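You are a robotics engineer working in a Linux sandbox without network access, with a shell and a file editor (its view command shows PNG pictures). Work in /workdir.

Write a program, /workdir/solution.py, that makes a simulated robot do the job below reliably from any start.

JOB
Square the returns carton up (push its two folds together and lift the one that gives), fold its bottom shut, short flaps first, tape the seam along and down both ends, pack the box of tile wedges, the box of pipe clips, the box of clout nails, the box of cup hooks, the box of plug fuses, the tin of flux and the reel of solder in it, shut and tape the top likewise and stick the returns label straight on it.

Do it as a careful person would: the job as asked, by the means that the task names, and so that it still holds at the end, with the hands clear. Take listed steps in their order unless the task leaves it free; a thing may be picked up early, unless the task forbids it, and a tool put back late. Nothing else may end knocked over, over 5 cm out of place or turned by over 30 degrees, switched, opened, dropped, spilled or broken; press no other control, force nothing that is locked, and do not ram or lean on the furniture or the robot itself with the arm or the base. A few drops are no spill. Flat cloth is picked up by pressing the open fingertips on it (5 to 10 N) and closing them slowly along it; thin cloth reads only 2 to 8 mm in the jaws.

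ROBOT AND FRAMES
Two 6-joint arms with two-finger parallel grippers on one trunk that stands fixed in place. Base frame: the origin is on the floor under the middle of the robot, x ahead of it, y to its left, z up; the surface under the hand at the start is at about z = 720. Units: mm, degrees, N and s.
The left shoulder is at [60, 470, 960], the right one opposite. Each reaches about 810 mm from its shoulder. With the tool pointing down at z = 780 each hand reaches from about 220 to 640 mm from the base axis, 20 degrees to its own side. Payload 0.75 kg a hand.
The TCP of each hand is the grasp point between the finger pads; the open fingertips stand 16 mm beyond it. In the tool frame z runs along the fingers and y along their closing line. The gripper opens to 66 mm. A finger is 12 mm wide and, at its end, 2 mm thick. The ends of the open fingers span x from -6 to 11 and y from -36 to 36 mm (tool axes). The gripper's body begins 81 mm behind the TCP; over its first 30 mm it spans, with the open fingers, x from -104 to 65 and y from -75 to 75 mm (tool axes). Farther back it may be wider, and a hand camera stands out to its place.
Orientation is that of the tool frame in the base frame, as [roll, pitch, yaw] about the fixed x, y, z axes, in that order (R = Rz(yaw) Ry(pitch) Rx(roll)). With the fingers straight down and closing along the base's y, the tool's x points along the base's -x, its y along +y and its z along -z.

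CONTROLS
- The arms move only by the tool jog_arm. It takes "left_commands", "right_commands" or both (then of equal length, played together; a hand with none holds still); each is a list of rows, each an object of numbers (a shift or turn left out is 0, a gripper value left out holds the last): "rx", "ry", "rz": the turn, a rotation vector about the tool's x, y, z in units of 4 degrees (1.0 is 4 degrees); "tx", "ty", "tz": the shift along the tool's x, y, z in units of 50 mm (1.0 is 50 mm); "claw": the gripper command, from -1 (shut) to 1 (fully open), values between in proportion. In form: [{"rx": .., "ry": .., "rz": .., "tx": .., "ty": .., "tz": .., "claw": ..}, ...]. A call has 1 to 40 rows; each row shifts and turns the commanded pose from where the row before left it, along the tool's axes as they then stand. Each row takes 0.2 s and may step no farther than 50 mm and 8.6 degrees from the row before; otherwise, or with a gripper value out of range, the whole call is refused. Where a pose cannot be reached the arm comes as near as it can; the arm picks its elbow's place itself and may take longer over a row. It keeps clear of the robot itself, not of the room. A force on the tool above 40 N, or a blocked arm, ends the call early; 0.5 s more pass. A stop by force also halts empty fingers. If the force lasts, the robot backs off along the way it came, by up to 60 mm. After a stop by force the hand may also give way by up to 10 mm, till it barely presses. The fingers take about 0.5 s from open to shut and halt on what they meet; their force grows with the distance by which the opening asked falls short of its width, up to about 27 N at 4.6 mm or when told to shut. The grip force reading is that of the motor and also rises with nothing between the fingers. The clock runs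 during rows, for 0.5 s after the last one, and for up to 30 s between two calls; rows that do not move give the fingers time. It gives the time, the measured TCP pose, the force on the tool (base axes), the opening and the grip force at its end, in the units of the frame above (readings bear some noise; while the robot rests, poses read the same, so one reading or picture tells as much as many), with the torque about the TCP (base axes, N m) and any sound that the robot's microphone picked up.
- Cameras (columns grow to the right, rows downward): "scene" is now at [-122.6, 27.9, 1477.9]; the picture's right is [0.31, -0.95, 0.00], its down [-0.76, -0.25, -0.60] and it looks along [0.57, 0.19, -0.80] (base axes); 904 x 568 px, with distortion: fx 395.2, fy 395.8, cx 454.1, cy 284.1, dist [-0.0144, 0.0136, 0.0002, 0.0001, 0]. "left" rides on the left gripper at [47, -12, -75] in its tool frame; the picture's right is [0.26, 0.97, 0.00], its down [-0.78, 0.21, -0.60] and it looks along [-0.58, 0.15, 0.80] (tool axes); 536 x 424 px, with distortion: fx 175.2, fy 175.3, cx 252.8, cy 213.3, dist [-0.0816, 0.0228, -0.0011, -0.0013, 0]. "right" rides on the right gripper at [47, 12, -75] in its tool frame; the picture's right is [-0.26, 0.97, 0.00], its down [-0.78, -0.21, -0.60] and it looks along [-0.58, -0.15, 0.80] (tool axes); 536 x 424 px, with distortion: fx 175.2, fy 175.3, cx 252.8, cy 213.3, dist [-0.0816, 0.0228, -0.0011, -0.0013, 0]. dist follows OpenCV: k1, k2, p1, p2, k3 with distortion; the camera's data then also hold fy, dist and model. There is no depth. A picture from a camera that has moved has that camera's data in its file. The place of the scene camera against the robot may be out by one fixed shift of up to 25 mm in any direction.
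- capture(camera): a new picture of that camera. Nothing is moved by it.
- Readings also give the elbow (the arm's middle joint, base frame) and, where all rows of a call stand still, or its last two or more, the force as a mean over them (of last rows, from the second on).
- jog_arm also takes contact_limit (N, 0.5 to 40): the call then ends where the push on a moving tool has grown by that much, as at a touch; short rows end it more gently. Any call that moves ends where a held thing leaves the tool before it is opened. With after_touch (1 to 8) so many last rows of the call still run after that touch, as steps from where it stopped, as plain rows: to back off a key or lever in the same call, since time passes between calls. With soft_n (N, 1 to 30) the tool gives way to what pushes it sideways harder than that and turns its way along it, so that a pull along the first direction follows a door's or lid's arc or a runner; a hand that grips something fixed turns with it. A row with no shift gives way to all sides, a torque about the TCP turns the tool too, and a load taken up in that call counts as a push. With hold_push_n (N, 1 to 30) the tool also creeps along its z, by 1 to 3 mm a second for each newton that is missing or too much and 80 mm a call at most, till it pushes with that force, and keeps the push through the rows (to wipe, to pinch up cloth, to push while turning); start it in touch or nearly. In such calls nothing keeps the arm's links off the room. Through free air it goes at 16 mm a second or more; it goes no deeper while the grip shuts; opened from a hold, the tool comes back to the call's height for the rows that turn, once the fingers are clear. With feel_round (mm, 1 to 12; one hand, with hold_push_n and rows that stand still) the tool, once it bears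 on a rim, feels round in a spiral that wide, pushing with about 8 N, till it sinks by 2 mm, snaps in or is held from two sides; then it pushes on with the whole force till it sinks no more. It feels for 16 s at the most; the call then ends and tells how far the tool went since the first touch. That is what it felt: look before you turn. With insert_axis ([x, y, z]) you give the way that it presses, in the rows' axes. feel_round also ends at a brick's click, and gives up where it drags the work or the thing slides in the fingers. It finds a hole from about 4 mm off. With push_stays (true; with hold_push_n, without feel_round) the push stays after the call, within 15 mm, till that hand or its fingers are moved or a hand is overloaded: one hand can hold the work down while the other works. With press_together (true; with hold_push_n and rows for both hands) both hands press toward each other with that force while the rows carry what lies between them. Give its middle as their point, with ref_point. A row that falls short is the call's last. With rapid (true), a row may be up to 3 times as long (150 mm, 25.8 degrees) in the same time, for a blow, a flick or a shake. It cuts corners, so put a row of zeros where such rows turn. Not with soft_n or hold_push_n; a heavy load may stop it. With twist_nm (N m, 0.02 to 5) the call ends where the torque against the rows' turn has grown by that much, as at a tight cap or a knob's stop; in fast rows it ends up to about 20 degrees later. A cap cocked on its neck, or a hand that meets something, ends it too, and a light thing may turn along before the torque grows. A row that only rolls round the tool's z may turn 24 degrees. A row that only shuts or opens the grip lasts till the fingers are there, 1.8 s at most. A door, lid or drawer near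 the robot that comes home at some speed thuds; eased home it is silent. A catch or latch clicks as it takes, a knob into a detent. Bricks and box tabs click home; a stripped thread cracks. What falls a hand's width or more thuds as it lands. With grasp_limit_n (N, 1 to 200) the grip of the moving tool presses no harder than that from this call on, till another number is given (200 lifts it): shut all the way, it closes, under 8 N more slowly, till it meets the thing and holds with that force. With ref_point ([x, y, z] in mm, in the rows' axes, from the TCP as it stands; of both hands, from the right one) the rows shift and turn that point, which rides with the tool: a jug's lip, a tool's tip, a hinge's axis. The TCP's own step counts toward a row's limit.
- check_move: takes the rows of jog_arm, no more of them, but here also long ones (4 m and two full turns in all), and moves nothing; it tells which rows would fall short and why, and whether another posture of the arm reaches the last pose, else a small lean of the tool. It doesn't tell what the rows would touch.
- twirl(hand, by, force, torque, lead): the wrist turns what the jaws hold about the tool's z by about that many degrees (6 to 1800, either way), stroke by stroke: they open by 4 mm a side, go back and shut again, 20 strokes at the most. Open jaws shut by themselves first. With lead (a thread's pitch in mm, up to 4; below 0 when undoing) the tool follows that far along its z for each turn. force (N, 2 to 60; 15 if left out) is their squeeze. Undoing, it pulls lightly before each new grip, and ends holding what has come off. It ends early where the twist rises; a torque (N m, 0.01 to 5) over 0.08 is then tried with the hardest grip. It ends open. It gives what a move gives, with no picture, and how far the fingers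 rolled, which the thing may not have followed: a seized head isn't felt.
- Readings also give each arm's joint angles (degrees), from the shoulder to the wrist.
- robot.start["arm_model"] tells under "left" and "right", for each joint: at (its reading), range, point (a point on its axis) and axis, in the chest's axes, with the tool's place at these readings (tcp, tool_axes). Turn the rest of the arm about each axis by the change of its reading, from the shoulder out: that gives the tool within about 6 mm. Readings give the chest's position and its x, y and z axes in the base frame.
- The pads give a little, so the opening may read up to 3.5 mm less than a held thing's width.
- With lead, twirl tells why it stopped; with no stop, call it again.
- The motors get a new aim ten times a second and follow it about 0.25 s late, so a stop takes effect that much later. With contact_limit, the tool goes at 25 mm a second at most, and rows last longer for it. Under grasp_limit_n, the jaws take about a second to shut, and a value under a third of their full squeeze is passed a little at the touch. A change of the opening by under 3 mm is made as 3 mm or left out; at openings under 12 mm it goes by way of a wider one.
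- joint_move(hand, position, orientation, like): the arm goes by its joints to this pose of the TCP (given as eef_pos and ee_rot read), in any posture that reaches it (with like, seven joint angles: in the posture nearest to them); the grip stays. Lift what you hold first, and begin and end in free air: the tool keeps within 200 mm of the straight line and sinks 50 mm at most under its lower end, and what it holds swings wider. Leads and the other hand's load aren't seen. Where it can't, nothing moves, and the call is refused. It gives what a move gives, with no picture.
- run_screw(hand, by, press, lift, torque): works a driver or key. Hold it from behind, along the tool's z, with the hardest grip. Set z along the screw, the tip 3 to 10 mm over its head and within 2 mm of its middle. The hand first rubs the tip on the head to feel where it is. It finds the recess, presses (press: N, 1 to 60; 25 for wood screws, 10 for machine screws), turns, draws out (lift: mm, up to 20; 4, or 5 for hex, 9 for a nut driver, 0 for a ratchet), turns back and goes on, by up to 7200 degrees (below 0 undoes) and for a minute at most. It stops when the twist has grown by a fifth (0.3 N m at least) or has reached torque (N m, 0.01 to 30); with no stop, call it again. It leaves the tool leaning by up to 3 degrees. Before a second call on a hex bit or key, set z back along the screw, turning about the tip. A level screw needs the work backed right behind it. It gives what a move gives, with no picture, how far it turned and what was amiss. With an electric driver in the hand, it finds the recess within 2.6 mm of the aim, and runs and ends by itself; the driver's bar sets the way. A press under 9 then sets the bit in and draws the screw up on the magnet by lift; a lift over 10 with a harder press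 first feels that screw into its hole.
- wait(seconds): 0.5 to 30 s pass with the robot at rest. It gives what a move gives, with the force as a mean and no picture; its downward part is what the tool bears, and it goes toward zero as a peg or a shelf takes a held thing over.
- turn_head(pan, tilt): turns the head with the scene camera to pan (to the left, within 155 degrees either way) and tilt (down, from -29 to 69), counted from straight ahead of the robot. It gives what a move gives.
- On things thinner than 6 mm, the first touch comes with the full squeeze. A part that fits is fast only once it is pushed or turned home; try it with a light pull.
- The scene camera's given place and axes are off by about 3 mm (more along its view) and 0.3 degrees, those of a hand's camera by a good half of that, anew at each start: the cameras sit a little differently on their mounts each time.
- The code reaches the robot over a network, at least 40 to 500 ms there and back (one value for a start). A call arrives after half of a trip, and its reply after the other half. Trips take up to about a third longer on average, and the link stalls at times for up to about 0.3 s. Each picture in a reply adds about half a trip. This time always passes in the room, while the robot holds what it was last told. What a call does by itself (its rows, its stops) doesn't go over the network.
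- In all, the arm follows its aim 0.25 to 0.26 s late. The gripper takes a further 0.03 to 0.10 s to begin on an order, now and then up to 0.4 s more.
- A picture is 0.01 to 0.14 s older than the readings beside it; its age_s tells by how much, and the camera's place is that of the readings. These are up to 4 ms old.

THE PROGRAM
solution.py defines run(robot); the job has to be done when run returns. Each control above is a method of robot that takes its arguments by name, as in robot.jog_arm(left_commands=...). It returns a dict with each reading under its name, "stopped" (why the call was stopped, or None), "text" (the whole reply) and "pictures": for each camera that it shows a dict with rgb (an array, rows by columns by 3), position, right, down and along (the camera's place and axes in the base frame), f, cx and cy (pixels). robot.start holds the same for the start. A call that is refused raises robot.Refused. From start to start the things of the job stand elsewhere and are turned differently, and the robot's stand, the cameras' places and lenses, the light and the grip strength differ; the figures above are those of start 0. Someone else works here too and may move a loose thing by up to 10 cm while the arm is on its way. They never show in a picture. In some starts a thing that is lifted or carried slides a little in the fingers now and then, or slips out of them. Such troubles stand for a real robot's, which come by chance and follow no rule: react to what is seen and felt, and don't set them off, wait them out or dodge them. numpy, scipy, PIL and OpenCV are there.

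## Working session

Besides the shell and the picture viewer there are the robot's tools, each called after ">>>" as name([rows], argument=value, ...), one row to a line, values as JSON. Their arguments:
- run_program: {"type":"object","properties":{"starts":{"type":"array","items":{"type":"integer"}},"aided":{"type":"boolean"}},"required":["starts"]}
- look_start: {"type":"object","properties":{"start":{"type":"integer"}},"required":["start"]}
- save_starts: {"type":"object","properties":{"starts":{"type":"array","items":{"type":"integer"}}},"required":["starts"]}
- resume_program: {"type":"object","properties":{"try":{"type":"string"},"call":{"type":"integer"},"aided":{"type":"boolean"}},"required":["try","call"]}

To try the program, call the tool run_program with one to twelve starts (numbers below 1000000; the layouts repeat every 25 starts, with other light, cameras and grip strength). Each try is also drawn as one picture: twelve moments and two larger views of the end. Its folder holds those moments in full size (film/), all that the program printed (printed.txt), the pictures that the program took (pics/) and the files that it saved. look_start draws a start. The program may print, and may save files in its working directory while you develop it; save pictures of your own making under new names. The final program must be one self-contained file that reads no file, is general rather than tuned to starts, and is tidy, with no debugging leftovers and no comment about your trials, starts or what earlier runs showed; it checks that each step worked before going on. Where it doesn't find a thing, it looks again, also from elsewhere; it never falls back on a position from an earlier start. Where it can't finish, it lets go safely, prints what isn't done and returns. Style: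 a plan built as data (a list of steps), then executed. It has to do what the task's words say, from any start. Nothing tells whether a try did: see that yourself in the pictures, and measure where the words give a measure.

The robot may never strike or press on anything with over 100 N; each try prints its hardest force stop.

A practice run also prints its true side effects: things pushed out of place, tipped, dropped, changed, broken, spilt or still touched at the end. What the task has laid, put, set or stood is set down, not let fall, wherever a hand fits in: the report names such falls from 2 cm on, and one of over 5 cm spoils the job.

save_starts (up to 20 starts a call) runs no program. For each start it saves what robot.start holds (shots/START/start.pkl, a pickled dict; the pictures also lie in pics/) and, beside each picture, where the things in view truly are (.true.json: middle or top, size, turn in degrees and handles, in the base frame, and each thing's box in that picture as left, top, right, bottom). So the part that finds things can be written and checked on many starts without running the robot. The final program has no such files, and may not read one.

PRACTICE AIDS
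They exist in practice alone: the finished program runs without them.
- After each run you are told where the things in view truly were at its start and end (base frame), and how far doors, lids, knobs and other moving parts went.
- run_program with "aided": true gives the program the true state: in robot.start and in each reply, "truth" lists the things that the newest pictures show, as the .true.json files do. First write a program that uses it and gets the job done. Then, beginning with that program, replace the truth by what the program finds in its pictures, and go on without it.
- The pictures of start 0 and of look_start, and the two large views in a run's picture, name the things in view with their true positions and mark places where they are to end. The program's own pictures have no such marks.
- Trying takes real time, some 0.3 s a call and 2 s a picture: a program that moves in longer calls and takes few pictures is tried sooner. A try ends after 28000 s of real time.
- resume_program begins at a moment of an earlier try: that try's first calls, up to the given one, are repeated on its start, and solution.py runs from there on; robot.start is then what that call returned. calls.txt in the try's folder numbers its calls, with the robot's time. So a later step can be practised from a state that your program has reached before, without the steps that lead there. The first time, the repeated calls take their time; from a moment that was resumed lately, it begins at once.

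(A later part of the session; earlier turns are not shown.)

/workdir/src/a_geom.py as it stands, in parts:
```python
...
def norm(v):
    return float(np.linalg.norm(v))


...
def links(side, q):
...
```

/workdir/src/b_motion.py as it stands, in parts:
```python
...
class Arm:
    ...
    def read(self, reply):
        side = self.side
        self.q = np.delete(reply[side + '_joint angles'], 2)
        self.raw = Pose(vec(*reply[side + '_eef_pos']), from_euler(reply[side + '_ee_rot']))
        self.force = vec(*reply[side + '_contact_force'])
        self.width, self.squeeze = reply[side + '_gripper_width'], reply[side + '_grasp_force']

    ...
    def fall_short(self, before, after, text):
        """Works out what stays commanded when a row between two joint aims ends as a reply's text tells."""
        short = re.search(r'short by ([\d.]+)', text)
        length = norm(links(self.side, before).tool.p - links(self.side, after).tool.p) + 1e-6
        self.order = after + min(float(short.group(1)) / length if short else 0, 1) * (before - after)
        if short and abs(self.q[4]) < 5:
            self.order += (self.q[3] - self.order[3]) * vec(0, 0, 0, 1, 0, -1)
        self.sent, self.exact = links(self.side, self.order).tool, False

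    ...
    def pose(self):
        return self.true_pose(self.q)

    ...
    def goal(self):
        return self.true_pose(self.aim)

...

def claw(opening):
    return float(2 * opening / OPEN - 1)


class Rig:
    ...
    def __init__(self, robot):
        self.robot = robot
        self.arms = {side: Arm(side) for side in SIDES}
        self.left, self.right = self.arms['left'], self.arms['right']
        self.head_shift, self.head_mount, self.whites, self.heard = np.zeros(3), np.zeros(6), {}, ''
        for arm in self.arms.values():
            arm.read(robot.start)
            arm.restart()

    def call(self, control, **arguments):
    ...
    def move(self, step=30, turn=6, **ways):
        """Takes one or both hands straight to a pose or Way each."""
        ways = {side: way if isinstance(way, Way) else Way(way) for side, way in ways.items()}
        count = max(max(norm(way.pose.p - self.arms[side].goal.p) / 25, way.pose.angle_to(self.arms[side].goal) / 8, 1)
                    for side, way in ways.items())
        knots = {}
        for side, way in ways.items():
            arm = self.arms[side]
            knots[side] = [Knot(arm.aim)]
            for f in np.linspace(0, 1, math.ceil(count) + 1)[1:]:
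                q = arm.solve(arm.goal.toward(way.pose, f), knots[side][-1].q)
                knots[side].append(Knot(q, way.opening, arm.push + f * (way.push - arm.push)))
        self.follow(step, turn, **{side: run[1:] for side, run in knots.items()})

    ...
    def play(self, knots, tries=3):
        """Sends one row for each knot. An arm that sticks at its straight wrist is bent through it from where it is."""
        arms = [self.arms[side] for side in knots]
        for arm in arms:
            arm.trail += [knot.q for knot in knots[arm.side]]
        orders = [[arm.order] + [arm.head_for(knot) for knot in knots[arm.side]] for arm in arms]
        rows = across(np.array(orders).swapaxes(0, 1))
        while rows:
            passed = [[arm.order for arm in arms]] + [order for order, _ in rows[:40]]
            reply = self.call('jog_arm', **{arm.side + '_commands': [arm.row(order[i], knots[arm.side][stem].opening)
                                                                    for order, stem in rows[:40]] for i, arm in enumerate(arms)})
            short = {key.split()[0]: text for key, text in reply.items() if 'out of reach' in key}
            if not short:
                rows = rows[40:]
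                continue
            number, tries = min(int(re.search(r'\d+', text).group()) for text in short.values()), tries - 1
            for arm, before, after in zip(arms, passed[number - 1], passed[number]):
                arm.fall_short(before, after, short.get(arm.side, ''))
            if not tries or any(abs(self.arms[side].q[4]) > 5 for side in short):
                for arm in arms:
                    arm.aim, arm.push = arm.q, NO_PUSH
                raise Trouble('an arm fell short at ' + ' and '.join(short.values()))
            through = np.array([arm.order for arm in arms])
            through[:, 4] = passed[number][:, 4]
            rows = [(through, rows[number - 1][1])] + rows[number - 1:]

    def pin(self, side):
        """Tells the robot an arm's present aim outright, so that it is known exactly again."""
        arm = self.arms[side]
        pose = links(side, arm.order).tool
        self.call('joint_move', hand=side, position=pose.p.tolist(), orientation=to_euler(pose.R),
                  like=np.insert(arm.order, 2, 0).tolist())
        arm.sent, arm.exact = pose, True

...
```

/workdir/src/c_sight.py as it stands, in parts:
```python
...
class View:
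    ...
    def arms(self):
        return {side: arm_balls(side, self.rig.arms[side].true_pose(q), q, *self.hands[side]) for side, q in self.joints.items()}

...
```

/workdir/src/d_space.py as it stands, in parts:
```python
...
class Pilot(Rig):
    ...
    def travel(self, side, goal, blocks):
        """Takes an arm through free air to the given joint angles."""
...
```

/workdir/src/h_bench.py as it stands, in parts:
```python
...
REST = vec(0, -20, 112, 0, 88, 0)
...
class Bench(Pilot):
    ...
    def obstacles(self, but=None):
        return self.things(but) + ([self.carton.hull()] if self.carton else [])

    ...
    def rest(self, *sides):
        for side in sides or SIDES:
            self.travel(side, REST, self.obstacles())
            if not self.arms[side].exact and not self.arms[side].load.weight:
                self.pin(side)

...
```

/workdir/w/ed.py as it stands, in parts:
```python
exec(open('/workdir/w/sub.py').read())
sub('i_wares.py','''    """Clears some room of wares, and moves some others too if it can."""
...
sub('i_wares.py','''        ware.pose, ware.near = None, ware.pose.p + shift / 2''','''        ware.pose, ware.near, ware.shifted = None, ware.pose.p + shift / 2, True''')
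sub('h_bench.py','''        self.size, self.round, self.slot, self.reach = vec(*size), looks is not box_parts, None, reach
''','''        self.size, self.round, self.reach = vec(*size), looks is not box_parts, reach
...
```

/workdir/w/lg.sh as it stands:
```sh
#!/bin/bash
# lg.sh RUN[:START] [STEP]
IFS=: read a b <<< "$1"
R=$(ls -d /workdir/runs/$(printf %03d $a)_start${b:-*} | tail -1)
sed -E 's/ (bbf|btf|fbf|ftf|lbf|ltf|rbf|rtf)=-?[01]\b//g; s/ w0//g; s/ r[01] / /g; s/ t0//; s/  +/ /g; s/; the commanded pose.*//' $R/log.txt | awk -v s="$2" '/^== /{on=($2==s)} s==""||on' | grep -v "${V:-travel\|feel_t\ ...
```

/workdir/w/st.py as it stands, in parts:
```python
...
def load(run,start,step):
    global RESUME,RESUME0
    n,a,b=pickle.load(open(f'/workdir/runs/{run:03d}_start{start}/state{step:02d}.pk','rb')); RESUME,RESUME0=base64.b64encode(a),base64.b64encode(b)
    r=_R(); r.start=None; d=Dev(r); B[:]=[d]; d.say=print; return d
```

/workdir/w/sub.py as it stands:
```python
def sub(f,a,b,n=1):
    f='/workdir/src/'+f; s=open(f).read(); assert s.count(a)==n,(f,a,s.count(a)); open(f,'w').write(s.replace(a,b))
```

```bash
cd /workdir; cat src/i_wares.py; V=zzz W=200 w/lg.sh 107:162 1 | head -120
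```

```text
# ---------------------------------------------------------------- handling the wares

LEANS = range(-10, 46, 5)
PLUMB = frame(-Z, x=X)
FLOOR = 2 * BOARD
RISE = Z + 0.35 * X  # up from the table, and clear of the robot's slab
Grasp = namedtuple('Grasp', 'cost side take give')
Slot = namedtuple('Slot', 'enter x y z')
Held = namedtuple('Held', 'thing tool home width')


def ground(box, margin):
    """Balls that cover the table under a block and a margin round it."""
    ticks = [np.linspace(-half, half, 2 + int(half / 12)) for half in box.half]
    points = np.unique(np.round((box.pose @ family(*ticks))[:, :2] / 12), axis=0) * 12
    return Balls(np.column_stack([points, np.full(len(points), TABLE + 18)]), np.full(len(points), margin + 6.0))


def room_of(bench, *paths):
    """The room near the table that the arms take on some paths."""
    centres, radii = joined(*(bench.swept(path.side, path.knots) for path in paths))
    low = centres[:, 2] - radii < TABLE + 50
    return Balls(centres[low], radii[low] + 8)


def lies_in(room, ware, pose=None):
    return len(room.radii) > 0 and gap_to_blocks(room, ware.blocks(pose)) < 0


def tips_on(ware, point, R):
    """Tool poses with the fingertips on a point of a ware's axis.

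    On a round ware leaning fingers go on beyond it, to meet its rim at the widest; else it would slip out ahead."""
    beyond = ware.round * (ware.size[2] - 5 - ware.grip)
    return tips_at(point + beyond * (Z - R[..., 2] / R[..., 2:, 2]), R)


def outstretch(side, point):
    return norm((point - SHOULDER[side])[:2])


def table_stations(side, ware, pose, blocks):
    """The way down to a ware on the table, for each lean of the hand and each way of turning it.

    For a hand that leans much the way slants too, which spares the shoulder."""
    ways = family(LEANS, range(0, 360, 15), (0,)) if ware.round else family(LEANS, (0, 180), range(-16, 17, 8))
    R = np.array([pose.R @ rot_z(yaw) @ rot_x(tilt) @ rot_y(lean) @ PLUMB for lean, yaw, tilt in ways])
    grip, cost = pose @ (0, 0, ware.grip) + np.abs(ways[:, 2:]) / 4 * Z, np.abs(ways) @ (0.01, 0, 0.1)
    cost += math.inf if outstretch(side, pose.p) > ware.reach else 0
    rise = Z - np.clip((ways[:, :1] - 20) / 25, 0, 1) * R[:, :, 2] * (X + Y)
    return [Station(tips_on(ware, grip + up * rise, R), ware.opening, NO_PUSH, blocks, (), cost) for up in (90, 45, 20, 0)]


def slot_stations(ware, carton, slot):
    """The way down into a slot of the carton, along it and a little up again."""
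    leans, tilts, yaws = family(LEANS, range(-24, 25, 4), range(-20, 21, 10) if ware.round else (-4, 0, 4)).T
    R = np.array([carton.pose.R @ rot_z(yaw) @ rot_x(tilt) @ rot_y(lean) @ PLUMB for lean, tilt, yaw in zip(leans, tilts, yaws)])
    tilts = np.radians(np.abs(tilts))
    grip = (ware.grip * np.cos(tilts) + ware.size[1] / 2 * np.sin(tilts))[:, None] * Z
    way = [(slot.enter, z) for z in (205, 150, 100, slot.z + 30, slot.z + 5)] + [(slot.x, slot.z + up) for up in (4, 0, 28)]
    return [Station(tips_on(ware, carton.pose @ (x, slot.y, z) + grip, R), ware.size[1] + 6, NO_PUSH, carton.blocks(), (),
                    tilts + np.abs(yaws) / 100) for x, z in way]


def free_slots(bench, ware):
    """Where a ware may go: two rows of two boxes, pushed to the far end, and on them the small box and the round things.

    That leaves the near end free for bending its flap in."""
    number, before = bench.wares.index(ware), [w for w in bench.wares if w.slot]
    rows = [row for row in (1, -1) if number not in (1, 3, 6) or not bench.wares[number - 1].slot
            or bench.wares[number - 1].slot.y * row < 0]
    if number < 4:
        return [Slot(*((-45, -55), (32, 9))[number // 2], 38 * row, FLOOR) for row in rows]
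    below = {row: [w.size[2] for w in before[:4] if w.slot.y * row > 0] or [34, 32] for row in rows}
    if number == 4:
        return [Slot(-40, -55, 32 * row, FLOOR + below[row][0]) for row in rows]
    return [Slot(0, 0, 32 * row, FLOOR + below[row][-1] + 2) for row in rows]


class Choices:
    """Stations with their cost for one hand, by the hand's lean."""

    def __init__(self, bench, side, stations):
        self.side, self.stations = side, stations
        self.rates = bench.rate(side, stations).reshape(len(LEANS), -1)
        self.best = self.rates.min(1)

    def at(self, lean):
        return picked(self.stations, [lean * self.rates.shape[1] + self.rates[lean].argmin()])

    def to(self, give):
        """The best grasp that serves both these stations and others."""
        lean = (self.best + give.best).argmin()
        return Grasp(self.best[lean] + give.best[lean], self.side, self.at(lean), give.at(lean))


class Packing:
    """The ways of putting a ware into the carton from places on the table."""

    def __init__(self, bench, ware, carton):
        self.bench, self.ware, self.blocks = bench, ware, bench.things(ware) + [carton.body(FLAP)]
        self.gives = [(slot, Choices(bench, side, slot_stations(ware, carton, slot)))
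                      for side in SIDES for slot in free_slots(bench, ware)]

    def takes(self, pose):
        return {side: Choices(self.bench, side, table_stations(side, self.ware, pose, self.blocks)) for side in SIDES}

    def best(self, pose):
        """The best grasp from a pose, and its slot."""
        takes = self.takes(pose)
        return min(((takes[give.side].to(give), slot) for slot, give in self.gives), key=lambda pair: pair[0].cost)


def parking_places(bench, ware, side, room):
    """Poses on the known table that are clear of some room and of other things.

    Those come first that are handy and spoil few of the others."""
    spots = family(*(np.arange(a + 28, b - 27, 18) for a, b in zip(bench.low, bench.high)), (TABLE + 18,))
    out = np.linalg.norm(spots[:, :2] - SHOULDER[side][:2], axis=1)
    spots, out = spots[out < 700], out[out < 700]
    poses, costs, outline = [], [], family((-1, 0, 1), (-1, 1), (0,)) * (ware.size / 2 - 10) + (ware.size[2] - 28) * Z
    for turn in (0,) if ware.round else (0, 30, -30, 60, -60, 90):
        R = np.array([rot_z(heading(spot - SHOULDER[side]) + turn) for spot in spots])
        balls = Balls(spots[:, None] + outline @ R.swapaxes(1, 2), np.full(len(outline), 10.0))
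        gap = gap_to_blocks(balls, [*bench.obstacles(ware), block(WORLD, (0, -900, 0), (200, 900, 900))])
        inside = (distance.cdist(balls.centres.reshape(-1, 3), room.centres) < room.radii + 18).any(1)
        free = (gap > 11) & ~inside.reshape(len(spots), -1).any(1)
        cost = np.abs(out - 420) / 3 + np.interp(gap, (11, 24, 40), (150, 16, 0)) + abs(turn) / 3 - spots[:, 1] * SIGN[side] / 8
        poses += [Pose(spot - 18 * Z, axes) for spot, axes in zip(spots[free], R[free])]
        costs += list(cost[free])
    spots = np.reshape([pose.p for pose in poses], (-1, 3))
    spoilt = (distance.cdist(spots, spots) < 85).sum(1) / max(len(poses), 1)
    return [poses[i] for i in np.argsort(costs + 250 * spoilt)]


def park(bench, ware, packing, room):
    """Moves a ware out of some room, to a place from which it can be packed. Tells whether there was a way."""
    blocks, found = bench.obstacles(ware), []
    for side in SIDES:
        take = Choices(bench, side, table_stations(side, ware, ware.pose, blocks))
        if take.best.min() == math.inf:
            continue
        places = parking_places(bench, ware, side, room)
        for pose in places[:20] + places[20::max(1, len(places) // 40)]:
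            grasp = take.to(Choices(bench, side, table_stations(side, ware, pose, blocks)))
            cost = grasp.cost < math.inf and grasp.cost + packing.best(pose)[0].cost
            if cost and cost < math.inf:
                found.append((cost + 0.05 * len(found), grasp, pose))
            if len(found) >= 6:
                break
        if found:
            _, grasp, pose = min(found, key=lambda row: row[0])
            convey(bench, ware, grasp, pose)
            ware.shifted = True
            bench.review()
            return True
    return False


def awkwardness(side, point):
    """How far a spot of the table lies beyond a hand's easy reach, or too close to the robot's slab."""
    return max(outstretch(side, point) - 540, 0) + 2 * max(270 - point[0], 0)


def drag(bench, ware, room):
    """Draws a ware to where it is easier to grip, with the fingertips pressed on it. Tells whether it could."""
    plans, radius, fixed = [], norm(ware.size[:2]) / 2 - 5, bench.fixtures() + [bench.carton.hull()]
    tightest = min(gap_to_blocks(Balls(ware.pose @ [(0, 0, 18)], vec(radius)), fixed), 0)
    for side, bearing, length in itertools.product(SIDES, range(0, 360, 15), range(30, 151, 20)):
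        shift = length * rot_z(bearing)[:, 0]
        end = ware.pose.shifted(shift)
        before, after = (awkwardness(side, pose.p) for pose in (ware.pose, end))
        lane = Balls(ware.pose @ (0, 0, 18) + np.linspace(0.2, 1, 9)[:, None] * shift, np.full(9, radius))
        on_top = np.all(end.p[:2] > bench.low + 25) and end.p[1] < bench.high[1] - 25
        if after + 25 < before < 220 and on_top and gap_to_blocks(lane, fixed) > tightest:
            blockers = [w for w in bench.loose(ware) if lies_in(lane, w)]
            cost = max(after, 40) + length / 5 + 150 * len(blockers) + 40 * lies_in(room, ware, end)
            plans.append((cost, side, shift, lane, blockers))
    for _, side, shift, lane, blockers in sorted(plans, key=lambda row: row[0])[:12]:
        ways = family(range(-30, 31, 15), range(10, 51, 5), (0, 90, 180, 270))
        R = np.array([rot_z(heading(SHOULDER[side] - ware.pose.p) + yaw) @ rot_y(lean) @ PLUMB @ rot_z(roll)
                      for yaw, lean, roll in ways])
        spot, press = ware.pose @ (0, 0, ware.size[2]), 2.5 * unit(shift) - 6 * Z
        way = [(50 * Z, NO_PUSH), (15 * Z, NO_PUSH), (3 * Z, -6 * Z), *((3 * Z + f * shift, press) for f in (0.3, 0.65, 1)),
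               (15 * Z + shift, NO_PUSH), (50 * Z + shift, NO_PUSH)]
        blocks, cost = bench.obstacles(ware), ways[:, 1] / 60 + ways[:, 2] % 180 / 300
        try:
            path = bench.plan(side, [Station(tips_at(spot + d, R), SHUT, push, blocks, (), cost) for d, push in way])
        except OutOfReach:
            continue
        if blockers:
            return clear(bench, joined(room, lane), blockers)
        bench.rest(other(side))
        bench.reach_for(path)
        bench.follow(7, **{side: path.knots[1:]})
        ware.pose, ware.near, ware.shifted = None, ware.pose.p + shift / 2, True
        bench.review()
        return True
    return False


def clear(bench, room, wares):
    """Moves some wares to places outside some room. Tells whether it moved any."""
    upright = isinstance(bench.carton, Carton) and bench.carton.top == UPRIGHT
    site = bench.carton if upright else Carton(work_sites(bench)[1], UPRIGHT)
    room = joined(room, bench.reserved)
    for means in (lambda w: park(bench, w, Packing(bench, w, site), room), lambda w: drag(bench, w, room)):
        if any(means(ware) for ware in sorted(wares, key=lambda w: w.reach)):
            return True
    return False


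def make_room(bench, room, also=()):
    """Clears some room of wares, and moves some others once too if it can."""
    for _ in range(16):
        wares = [ware for ware in bench.loose() if lies_in(room, ware) or ware in also and not ware.shifted]
        if not wares:
            return
        if not clear(bench, room, wares):
            break
    if any(lies_in(room, ware) for ware in wares):
        raise Trouble('a ware cannot be moved out of the way')


def with_room(bench, planner):
    """The paths that a planner finds among given blocks. Wares that leave it none are moved first."""
    try:
        return planner(bench.things())
    except OutOfReach:
        make_room(bench, room_of(bench, *planner(bench.fixtures())))
        return planner(bench.things())


def pick_up(bench, ware, grasp):
    """Lifts a ware off the table. If it proves too heavy so far out, it is let go and its reach is cut down."""
    side, arm, before = grasp.side, bench.arms[grasp.side], ware.pose
    bench.rest(other(side))
    bench.reach_for(bench.plan(side, grasp.take))
    ware.pose = bench.confirm(ware, bench.capture(side))
    change = Pose(ware.pose.p - before.p, np.eye(3)) if ware.round else ware.pose @ before.inverse()
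    down = bench.plan(side, [s._replace(poses=change @ s.poses, avoid=()) for s in grasp.take], stay=True).knots
    bench.follow(12, **{side: down})
    if arm.pose.p[2] < arm.goal.p[2] + 14:
        bench.grip(**{side: SHUT})
    if abs(arm.width - ware.size[1]) > 9:
        ware.lose()
        raise Trouble(f'the grip has missed the {ware.name}')
    outline = ware.pose @ (family((-1, 0, 1), (-1, 1), (0, 2)) * (ware.size / 2 - 10) + 10 * Z)
    arm.load = Load(np.column_stack([arm.goal.local(outline), np.full(len(outline), 12)]), 1.5, TIP * Z, TIP * Z, None)
    arm.held, ware.pose = Held(ware, arm.goal, ware.pose, arm.width), None
    bench.follow(12, **{side: slack(down[-2:0:-1])})
    if arm.pose.p[2] < arm.goal.p[2] - 30:
        bench.follow(12, **{side: slack(down[-1:])})
        ware.near, ware.reach, arm.load, arm.held = before.p, outstretch(side, before.p) - 30, NO_LOAD, None
        raise Trouble(f'the {ware.name} is too heavy to lift from there')
    bench.follow(12, **{side: slack(down[:1])})


def convey(bench, ware, grasp, place):
    """Picks a ware up and sets it down in a Slot or at a pose on the table."""
    side, arm, release = grasp.side, bench.arms[grasp.side], len(grasp.give) - isinstance(place, Slot)
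    pick_up(bench, ware, grasp)
    knots = slack(bench.plan(side, grasp.give, load=NO_LOAD).knots)
    bench.travel(side, knots[0].q, bench.obstacles())
    bench.follow(10, **{side: knots[1:release]})
    miss = arm.pose.p - arm.goal.p
    if arm.width < ware.size[1] - 9 or norm(miss) > 16:
        raise Trouble(f'the {ware.name} has not got to its place')
    if isinstance(place, Slot):
        ware.slot, ware.pose = place, arm.held.home
    else:
        ware.pose = on_table(*place.p[:2], yaw_of(arm.goal @ arm.held.tool.inverse() @ arm.held.home))
    arm.load, arm.held = NO_LOAD, None
    bench.grip(**{side: ware.size[1] + 8})
    bench.follow(14, **{side: knots[release:] + knots[2::-1]})


def pack(bench, number):
    ware = bench.wares[number]
    if ware.slot:
        return
    keep_site(bench, 1)
    for _ in range(5):
        packing = Packing(bench, ware, bench.carton)
        grasp, slot = packing.best(ware.pose)
        if grasp.cost < 6:
            break
        if park(bench, ware, packing, bench.reserved) or grasp.cost == math.inf and free_up(bench, ware):
            continue
        break
    if grasp.cost == math.inf:
        raise Trouble(f'no hand can bring the {ware.name} into the carton')
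    convey(bench, ware, grasp, slot)


def free_up(bench, ware):
    """Makes a ware easier to take, by moving its neighbours away or else drawing it nearer. Tells whether it could."""
    fixed = bench.fixtures() + [bench.carton.hull()]
    for side in SIDES:
        try:
            path = bench.plan(side, table_stations(side, ware, ware.pose, fixed), beside=[None])
        except OutOfReach:
            continue
        room = room_of(bench, path)
        if clear(bench, room, [w for w in bench.loose(ware) if lies_in(room, w)]):
            return True
    return drag(bench, ware, bench.reserved)


def check_packed(bench, number):
    """The ware was felt in the jaws down to its slot. It must also have left its place on the table."""
    ware = bench.wares[number]
    if sure(bench.sight(ware, [bench.review()])):
        ware.slot = None
        raise Trouble(f'the {ware.name} still lies on the table')


def swivelled(tool, shift, opening, blocks=()):
    """A shifted tool pose that may swivel a little, to keep the wrist off its straight posture."""
    yaws = vec(0, 3, -3, 6, -6)
    return Station(stack([Pose(tool.p + shift, rot_z(yaw) @ tool.R) for yaw in yaws]), opening, NO_PUSH, blocks, (), np.abs(yaws) / 5)


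def put_back(bench, side):
    """Sets what a hand holds down where it belongs."""
    arm = bench.arms[side]
    thing, tool, home, width = arm.held
    opening = min(width + 28, OPEN)
    down = [swivelled(tool, up * RISE, SHUT) for up in (80, 55, 30, 15, 0)]
    away = [swivelled(tool, f * (65 * Z - 15 * tool.R[:, 2]), opening) for f in (0.25, 0.5, 0.75, 1)]
    path = bench.plan(side, down + away, load=NO_LOAD)
    bench.reach_for(path)
    bench.tread([path], 1, 5, 6)
    arm.load, arm.held, thing.pose = NO_LOAD, None, home
    bench.tread([path], 4, 5, 6)
    bench.grip(**{side: opening})
    bench.tread([path], 5, None, 10)
== 1 clear the working room n=61 t=181 cpu=47
 [62s] C 422,46,722 y-93
 carton 422,46,-3 -> 422,45,-3 0 q0.92
63 travel L 548,225,837 e -2,0,-3 F -2,1,0 w66
64 grip L 550,224,837 e 0,-1,-2 F -1,1,2 w66
 [65l]
 hand sees box of pipe clips q0.57 553,225,168 -> 552,225,168 err -2,-1,0
66 pick_up L 548,226,749 e -1,1,-1 F 0,0,2 w66
67 grip L 547,226,748 e -2,1,-2 F 0,1,6 w46
68 pick_up L 547,226,794 e -2,1,-1 F 1,1,-3 w46
69 pick_up L 548,225,838 e -1,0,-1 F 1,0,-4 w46
70 travel L 654,381,840 e 0,2,1 F -6,2,-1 w46
71 convey L 659,380,770 e 6,1,20 r2 F -10,2,19 w46
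!! clear the working room: the box of pipe clips has not got to its place
72 back_out L 654,380,841 e 1,1,1 F 3,0,-3 w46
73 travel L 576,224,829 e -2,-1,-1 F 7,-3,-2 w46
74 put_back L 559,226,768 e 9,1,18 r2 F -5,3,22 w46
75 put_back L 559,226,767 e 10,1,17 r2 F -4,2,23 w46
76 grip L 560,226,768 e 10,1,18 r2 F 2,-1,0 w66 SHORT row 1 short by 0.0 mm and 3.0 degrees)
77 put_back L 541,230,829 e -5,4,-1 r3 F 2,-1,-2 w66
78 travel L 293,473,1033 e -16,6,-19 r3 F 3,0,1 w66
 [79s] C 422,46,722 y-93
 carton 422,45,-3 -> 422,46,-3 0 q0.92
80 travel L 557,229,840 e -8,3,0 r3 F -4,2,1 w66
81 grip L 558,228,840 e -7,3,0 r4 F -3,2,2 w66
 [82l]
 hand sees box of pipe clips q0.57 567,225,168 -> 566,225,167 err -2,-1,-1
83 pick_up L 558,229,746 e -5,4,-4 r3 F -3,2,2 w66
84 grip L 560,228,746 e -4,3,-4 r3 F -4,2,3 w46
85 pick_up L 561,228,796 e -2,3,1 r3 F 5,-2,-3 w46
86 pick_up L 557,228,841 e -7,3,1 r3 F 2,0,-3 w46
87 travel L 649,384,842 e -5,5,2 r3 Q-1,-4,8,1,-7,-1 F -7,1,0 w46
88 convey L 650,383,748 e -3,4,-1 r3 F -5,2,2 w46
89 grip L 650,382,748 e -3,4,-1 r3 F -4,1,1 w56
90 convey L 647,382,840 e -7,4,0 r3 Q-1,-4,9,1,-7,-1 F 1,0,-2 w56
91 travel L 294,474,1033 e -15,6,-19 r4 F 2,0,0 w56
 [92s] C 422,46,722 y-93
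 carton 422,46,-3 -> 422,46,-3 0 q0.92
93 travel L 317,247,821 e -5,5,-14 r3 F 0,1,2 w56
94 grip L 318,247,821 e -4,5,-14 r3 F 1,0,2 w61
 [95l]
 hand sees box of cup hooks q0.69 322,242,68 -> 322,242,68 err -2,-1,-1
96 pick_up L 318,245,737 e -3,4,-8 r3 F -9,8,31 w63
!! clear the working room: stopped in row 1 (left hand): the force on the tool passed its limit at 60 N (the readings are from after the stop)
98 travel R 309,-467,1056 e 1,0,3 F -3,0,-2 w66
100 back_out L 321,241,839 e -1,-1,4 F 1,0,-2 w58
101 travel L 309,467,1055 e 0,-1,2 F 1,0,-2 w58
 [103s] C 422,46,722 y-93
 carton 422,46,-3 -> 422,46,-3 0 q0.92
104 travel L 322,243,835 e 1,1,0 F 0,0,1 w58
 [105l]
 hand sees box of cup hooks q0.70 322,242,68 -> 315,242,68 err -3,-2,0
106 pick_up L 312,246,744 e -3,3,-1 F -2,1,3 w61
107 grip L 313,245,743 e -2,3,-2 F -2,1,4 w44
108 pick_up L 313,244,789 e -2,2,-1 F 0,-2,-4 w44
109 pick_up L 316,243,835 e 1,0,0 F 1,-1,-4 w44
111 travel L 513,380,836 e 1,2,1 F -4,1,0 w44
112 convey L 512,379,748 e 0,1,3 F -6,1,9 w44
113 grip L 512,380,748 e 0,2,3 F -1,1,0 w53
114 convey L 513,379,834 e 1,1,-1 F 1,-1,-3 w53
115 travel L 310,467,1052 e 1,-1,0 F 2,-1,0 w53
 [116s] C 422,46,722 y-93
 carton 422,46,-3 -> 422,46,-3 0 q0.92
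 [117s] C 422,46,722 y-93
 carton 422,46,-3 -> 422,46,-3 0 q0.92
```

```bash
cd /workdir; cat > /tmp/e1.py <<'EOF'
exec(open('/workdir/w/sub.py').read())
sub('b_motion.py', """            for arm in self.arms.values():
                arm.read(reply)
        self.heard""", """            for arm in self.arms.values():
                arm.read(reply)
                arm.exact &= arm.side not in shortfalls(reply)
        self.heard""")
sub('b_motion.py', """            short = {key.split()[0]: text for key, text in reply.items() if 'out of reach' in key}
""", """            short = shortfalls(reply)
""")
sub('b_motion.py', """def claw(opening):""", """def shortfalls(reply):
    \"\"\"What a reply tells of rows that were out of reach, by hand.\"\"\"
    return {key.split()[0]: text for key, text in reply.items() if 'out of reach' in key}


def claw(opening):""")
sub('b_motion.py', "self.sent, self.exact = links(self.side, self.order).tool, False", "self.sent = links(self.side, self.order).tool")
sub('h_bench.py', """            self.travel(side, REST, self.obstacles())
            if not self.arms[side].exact and not self.arms[side].load.weight:
                self.pin(side)""", """            arm = self.arms[side]
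            self.travel(side, REST, self.obstacles())
            if not arm.load.weight and (not arm.exact or norm(arm.pose.p - arm.goal.p) > 12):
                self.pin(side)""")
EOF
python3 /tmp/e1.py; cat src/dev.py; V=zzz W=200 w/lg.sh 107:160 | tail -70
```

```text
# ======== DEV ONLY
import pickle,base64,time,traceback,io,sys
I_=lambda v:','.join('%d'%round(x) for x in v)
P_=lambda P:I_([*P.p[:2],yaw_of(P)])
def getcal(s): return [s.left.zero,s.left.base,s.left.mount,s.right.zero,s.right.base,s.right.mount,s.head_shift,s.head_mount]
class PK(pickle.Pickler):
    def persistent_id(s,o):
        if isinstance(o,type) and globals().get(o.__name__) is o and o.__module__==Pose.__module__: return o.__name__
        if isinstance(o,Thing): return 'thing:'+o.name
        if isinstance(o,Load):
            for n in('NO_LOAD','GUN_LOAD','LABEL_LOAD'):
                if o is globals()[n]: return n
class UPK(pickle.Unpickler):
    def persistent_load(s,n): return type('F',(),{'__new__':lambda *a:None}) if n=='Fit' else s.things[n[6:]] if n.startswith('thing:') else globals()[n]
class Dev(Bench):
    def __init__(s,robot):
        s.n=0; s.snd=[]; s.log=open('log.txt','w'); s.T={}; s.last=robot.start; s.tag=''; s.first=0
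        if not RESUME: Bench.__init__(s,robot); return
        class R: start=None
        u=UPK(io.BytesIO(base64.b64decode(RESUME))); last=pickle.load(io.BytesIO(base64.b64decode(RESUME0))); R.start=last; Bench.__init__(s,R); s.robot=robot
        u.things={t.name:t for t in(s.gun,s.label,*s.wares)}; st=u.load()
        for h in SIDES: s.arms[h].__dict__.update(st['arms'][h].__dict__)
        for n,d in st['things'].items(): u.things[n].__dict__.update(d)
        s.__dict__.update(st['own']); s.last=last
    def keep(s,i):
        s.first=i; skip=('robot','log','arms','left','right','wares','gun','label','last','lastfit')
        st=dict(arms=s.arms,things={t.name:{k:v for k,v in t.__dict__.items() if k in('pose','slot','last')} for t in(s.gun,s.label,*s.wares)},own={k:v for k,v in s.__dict__.items() if k not in skip})
        f=io.BytesIO(); PK(f).dump(st); pickle.dump((s.n,f.getvalue(),pickle.dumps(s.plain())),open(f'state{i:02d}.pk','wb'))
    def plain(s): return {k:v for k,v in s.last.items() if k not in('pictures','truth','arm_model')}
    def say(s,*a): print(*a,file=s.log,flush=True)
    def call(s,control,**k):
        s.n+=1
        try: r=Bench.call(s,control,**k)
        except s.robot.Refused as e: s.say('   REFUSED',control,str(e)[:200]); raise
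        if 'left_eef_pos' in r: s.last=r
        s.snd+=['SHORT '+v[:6]+v[-32:] for k_,v in r.items() if 'out of reach' in k_]
        if r.get('heard'): s.snd.append('heard:'+r['heard'][:60])
        if control=='capture':
            for t in r.get('truth') or []: s.T[t['name']]=dict(t,seen=s.n)
            c=k['camera']; pickle.dump(dict(cal=getcal(s),pic=r['pictures'][c],truth=r.get('truth'),read=s.plain(),whites=dict(s.whites)),open(f'c{s.n:03d}_{c}.pkl','wb'))
            o=[]
            for n,t in s.T.items():
                if t['seen']!=s.n or c!='scene': continue
                if n=='returns carton': o.append(f"C {I_(t['centre'])} y{t['yaw']:.0f} t{t['tilt']}")
                elif 'now' in t: o.append(''.join(w[0] for w in n.split()[2:])+f"={t['now']:.0f}")
            s.say(f'   [{s.n}{c[0]}]',*sorted(o))
        return r
    def show(s,hs):
        snd,s.snd=s.snd,[]; f=sys._getframe(2)
        while f.f_code.co_name in('play','follow','tread','move','approach','reach_for','retreat','grip'): f=f.f_back
        s.say(s.n,s.tag or f.f_code.co_name,*[f"{h[0].upper()} {I_(a.pose.p)} e {I_(a.pose.p-a.goal.p)} r{a.pose.angle_to(a.goal):.0f}{' Q'+I_(a.q-a.aim) if np.abs(a.q-a.aim).max()>8 else ''} F {I_(a.force)} w{a.width:.0f}" for h in hs for a in [s.arms[h]]],*snd); s.tag=''
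    def play(s,rows,tries=3):
        try: Bench.play(s,rows,tries)
        except Trouble as e: s.say('   TROUBLE',str(e)[:150]); s.show(list(rows)); raise
        s.show(list(rows))
    def grip(s,**k): Bench.grip(s,**k); s.tag='grip'; s.show(list(k))
    def true(s,th):
        t=s.T.get('red tape gun' if th is s.gun else th.name)
        if not t or not th.pose: return ''
        P=on_table(*t['handles'][0][:2],t['yaw']) if th is s.gun else on_table(*t['centre'][:2],t['yaw']+90*(th is s.label))
        return 'err '+I_([*(th.pose.p-P.p)[:2],wrap(yaw_of(th.pose)-yaw_of(P),1 if getattr(th,'round',0) else 180)])
    def sight(s,*a,**k): s.lastfit=Bench.sight(s,*a,**k); return s.lastfit
    def confirm(s,th,view):
        was=th.pose
        try: return Bench.confirm(s,th,view)
        finally: now,th.pose=th.pose,s.lastfit.pose; s.say('   hand sees',th.name,'q%.2f'%s.lastfit.quality,P_(was),'->',P_(s.lastfit.pose),s.true(th)); th.pose=now
    def find(s,th,views):
        Bench.find(s,th,views); s.say('   find',th.name,len(views),P_(th.pose)+' q%.2f m%.2f p%.2f'%s.lastfit[2:5],s.true(th))
    def leads(s,th,views,near):
        L=Bench.leads(s,th,views,near)
        if not L or not sure(L[0]): s.say('   leads',th.name,len(views),[P_(f.pose)+' q%.2f m%.2f p%.2f s%.2f'%f[2:6] for f in L[:2]])
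        return L
    def sight_carton(s,*a,**k): f=Bench.sight_carton(s,*a,**k); s.say('   carton',P_(s.carton.pose),'->',P_(f.pose),I_(f.shape),'q%.2f'%f.quality); return f
def _wrap(name,tell):
    f=globals()[name]
    def g(*a,**k): r=f(*a,**k); tell(r,*a); return r
    globals()[name]=g
B=[]
_wrap('tape_cover',lambda r,*a:B[0].say('   cover %.2f'%r))
_wrap('stuck_label',lambda r,*a:B[0].say('   label',I_([*B[0].carton.pose.local(r.pose.p)[:2],wrap(yaw_of(r.pose)-yaw_of(B[0].carton.pose),180)]),'q%.2f'%r.quality))
_wrap('calibrate',lambda r,*a:B[0].say('   calibrated',r))
_wrap('sight_tube',lambda r,b:b.say('   tube',P_(b.carton.pose),'%.0f'%b.carton.angle))
def run(robot):
    b=Dev(robot); B[:]=[b]; globals()['print']=lambda *a,**k:(__import__('builtins').print(*a,**k),k or b.say('!!',*a))
    try:
        for i,step in list(enumerate(PLAN))[b.first:LAST+1]:
            b.keep(i); b.say(f"== {i} {step.words} n={b.n} t={b.last.get('t',0):.0f} cpu={time.process_time():.0f}")
            if ONCE: step=step._replace(tries=ONCE)
            if not carry_out(b,step): print('FAILED at',i); give_up(b); return
        b.keep(i+1); b.say(f"== end n={b.n} t={b.last.get('t',0):.0f} cpu={time.process_time():.0f}"); print('done')
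    except Exception: b.say(traceback.format_exc()[-900:]); print('CRASH',traceback.format_exc()[-200:])
_wrap('feel_table',lambda r,b,p:b.say('   felt',p.side,np.round(b.arms[p.side].base,1)))
def resync(b):
    for a in b.arms.values(): a.read(b.robot.start); a.restart(); a.opening=a.width if a.width>3 else 0
    b.rest()
_take=take_gun
def take_gun(b):
    _take(b); b.capture('scene')
 [467s] C 362,60,772 y-19 t90
 carton 338,-25,161 -> 338,-25,161 q0.83
 leads reel of solder 1 ['636,-379,141 q0.03 m0.40 p-0.00 s1.00']
468 travel R 550,-329,846 e 1,3,0 F -4,-2,0 w66
 [469r]
470 travel R 313,-467,1052 e 2,1,-1 F 3,0,0 w66
471 travel R 463,-355,846 e 0,1,0 F -4,-1,0 w66
 [472r]
473 travel R 312,-466,1052 e 1,1,-1 F 2,-1,1 w66
 leads reel of solder 3 ['583,-236,135 q0.07 m0.43 p0.03 s1.00']
474 travel R 516,-345,806 e 1,0,0 F -4,-1,1 w66
 [475r]
476 travel R 312,-467,1052 e 1,1,-1 F 3,0,0 w66
477 travel L 230,384,859 e 0,2,1 F 1,1,2 w66
 [478l]
479 travel L 319,467,1057 e 0,2,2 F 0,0,-2 w66
480 travel L 230,212,852 e -2,1,0 F 0,0,1 w66
 [481l]
482 travel L 319,465,1057 e 1,0,2 F 1,0,-3 w66
483 travel L 446,404,809 e 0,1,-1 F -3,0,2 w66
 [484l]
485 travel L 319,466,1056 e 1,1,1 F 3,1,2 w66
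486 travel L 469,170,806 e -3,0,-1 F -3,2,2 w66
 [487l]
488 travel L 318,466,1055 e 0,1,0 F 2,0,1 w66
489 travel R 452,-187,852 e -1,2,-1 F -2,-2,1 w66
 [490r]
491 travel R 312,-467,1051 e 1,1,-1 F 2,0,1 w66
492 travel R 306,-382,856 e 1,1,-1 F -3,0,0 w66
 [493r]
494 travel R 311,-467,1051 e 0,1,-1 F 3,0,2 w66
 leads reel of solder 10 ['162,-338,92 q-0.07 m0.52 p-0.11 s0.99']
495 travel R 252,-264,825 e 0,0,-2 F -3,-2,2 w66
 [496r]
497 travel R 311,-467,1051 e 0,0,-1 F 3,0,2 w66
!! pack the reel of solder: the reel of solder is nowhere to be seen
 [498s] C 362,60,772 y-19 t90
 carton 338,-25,161 -> 337,-25,160 q0.84
 leads reel of solder 1 []
499 travel R 453,-308,846 e 2,1,0 F -3,-1,-1 w66
 [500r]
501 travel R 312,-468,1052 e 2,-1,-1 F 3,0,1 w66
 leads reel of solder 2 ['632,-373,143 q0.12 m0.42 p0.08 s1.00', '711,-403,178 q-0.06 m0.41 p-0.10 s1.00']
502 travel R 533,-372,846 e 0,1,-1 F -5,0,0 w66
 [503r]
504 travel R 311,-466,1052 e 0,1,0 F 2,0,0 w66
505 travel R 615,-395,849 e 1,-2,1 F -6,-1,0 w66
 [506r]
507 travel R 311,-467,1052 e 0,1,-1 F 3,0,0 w66
508 travel L 293,415,819 e 0,2,0 F -4,0,1 w66
 [509l]
510 travel L 317,467,1055 e -1,2,0 F 2,0,2 w66
511 travel L 228,239,823 e -2,1,0 F 1,0,2 w66
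 [512l]
513 travel L 319,466,1056 e 0,1,1 F 0,0,-2 w66
514 travel L 445,404,810 e -1,1,0 F -3,0,1 w66
 [515l]
516 travel L 319,467,1055 e 1,2,0 F 2,0,1 w66
517 travel L 422,121,807 e -4,1,0 F -3,1,1 w66
 [518l]
519 travel L 319,466,1057 e 0,1,2 F 3,0,2 w66
520 travel R 453,-187,851 e 0,2,-1 F -2,-2,1 w66
 [521r]
522 travel R 311,-466,1052 e 1,1,-1 F 3,1,1 w66
523 travel R 263,-382,857 e 2,0,-1 F 0,0,1 w66
 [524r]
525 travel R 311,-467,1052 e 0,0,0 F 1,0,-2 w66
 leads reel of solder 10 []
!! pack the reel of solder: the reel of solder is nowhere to be seen
!! FAILED at 14
```

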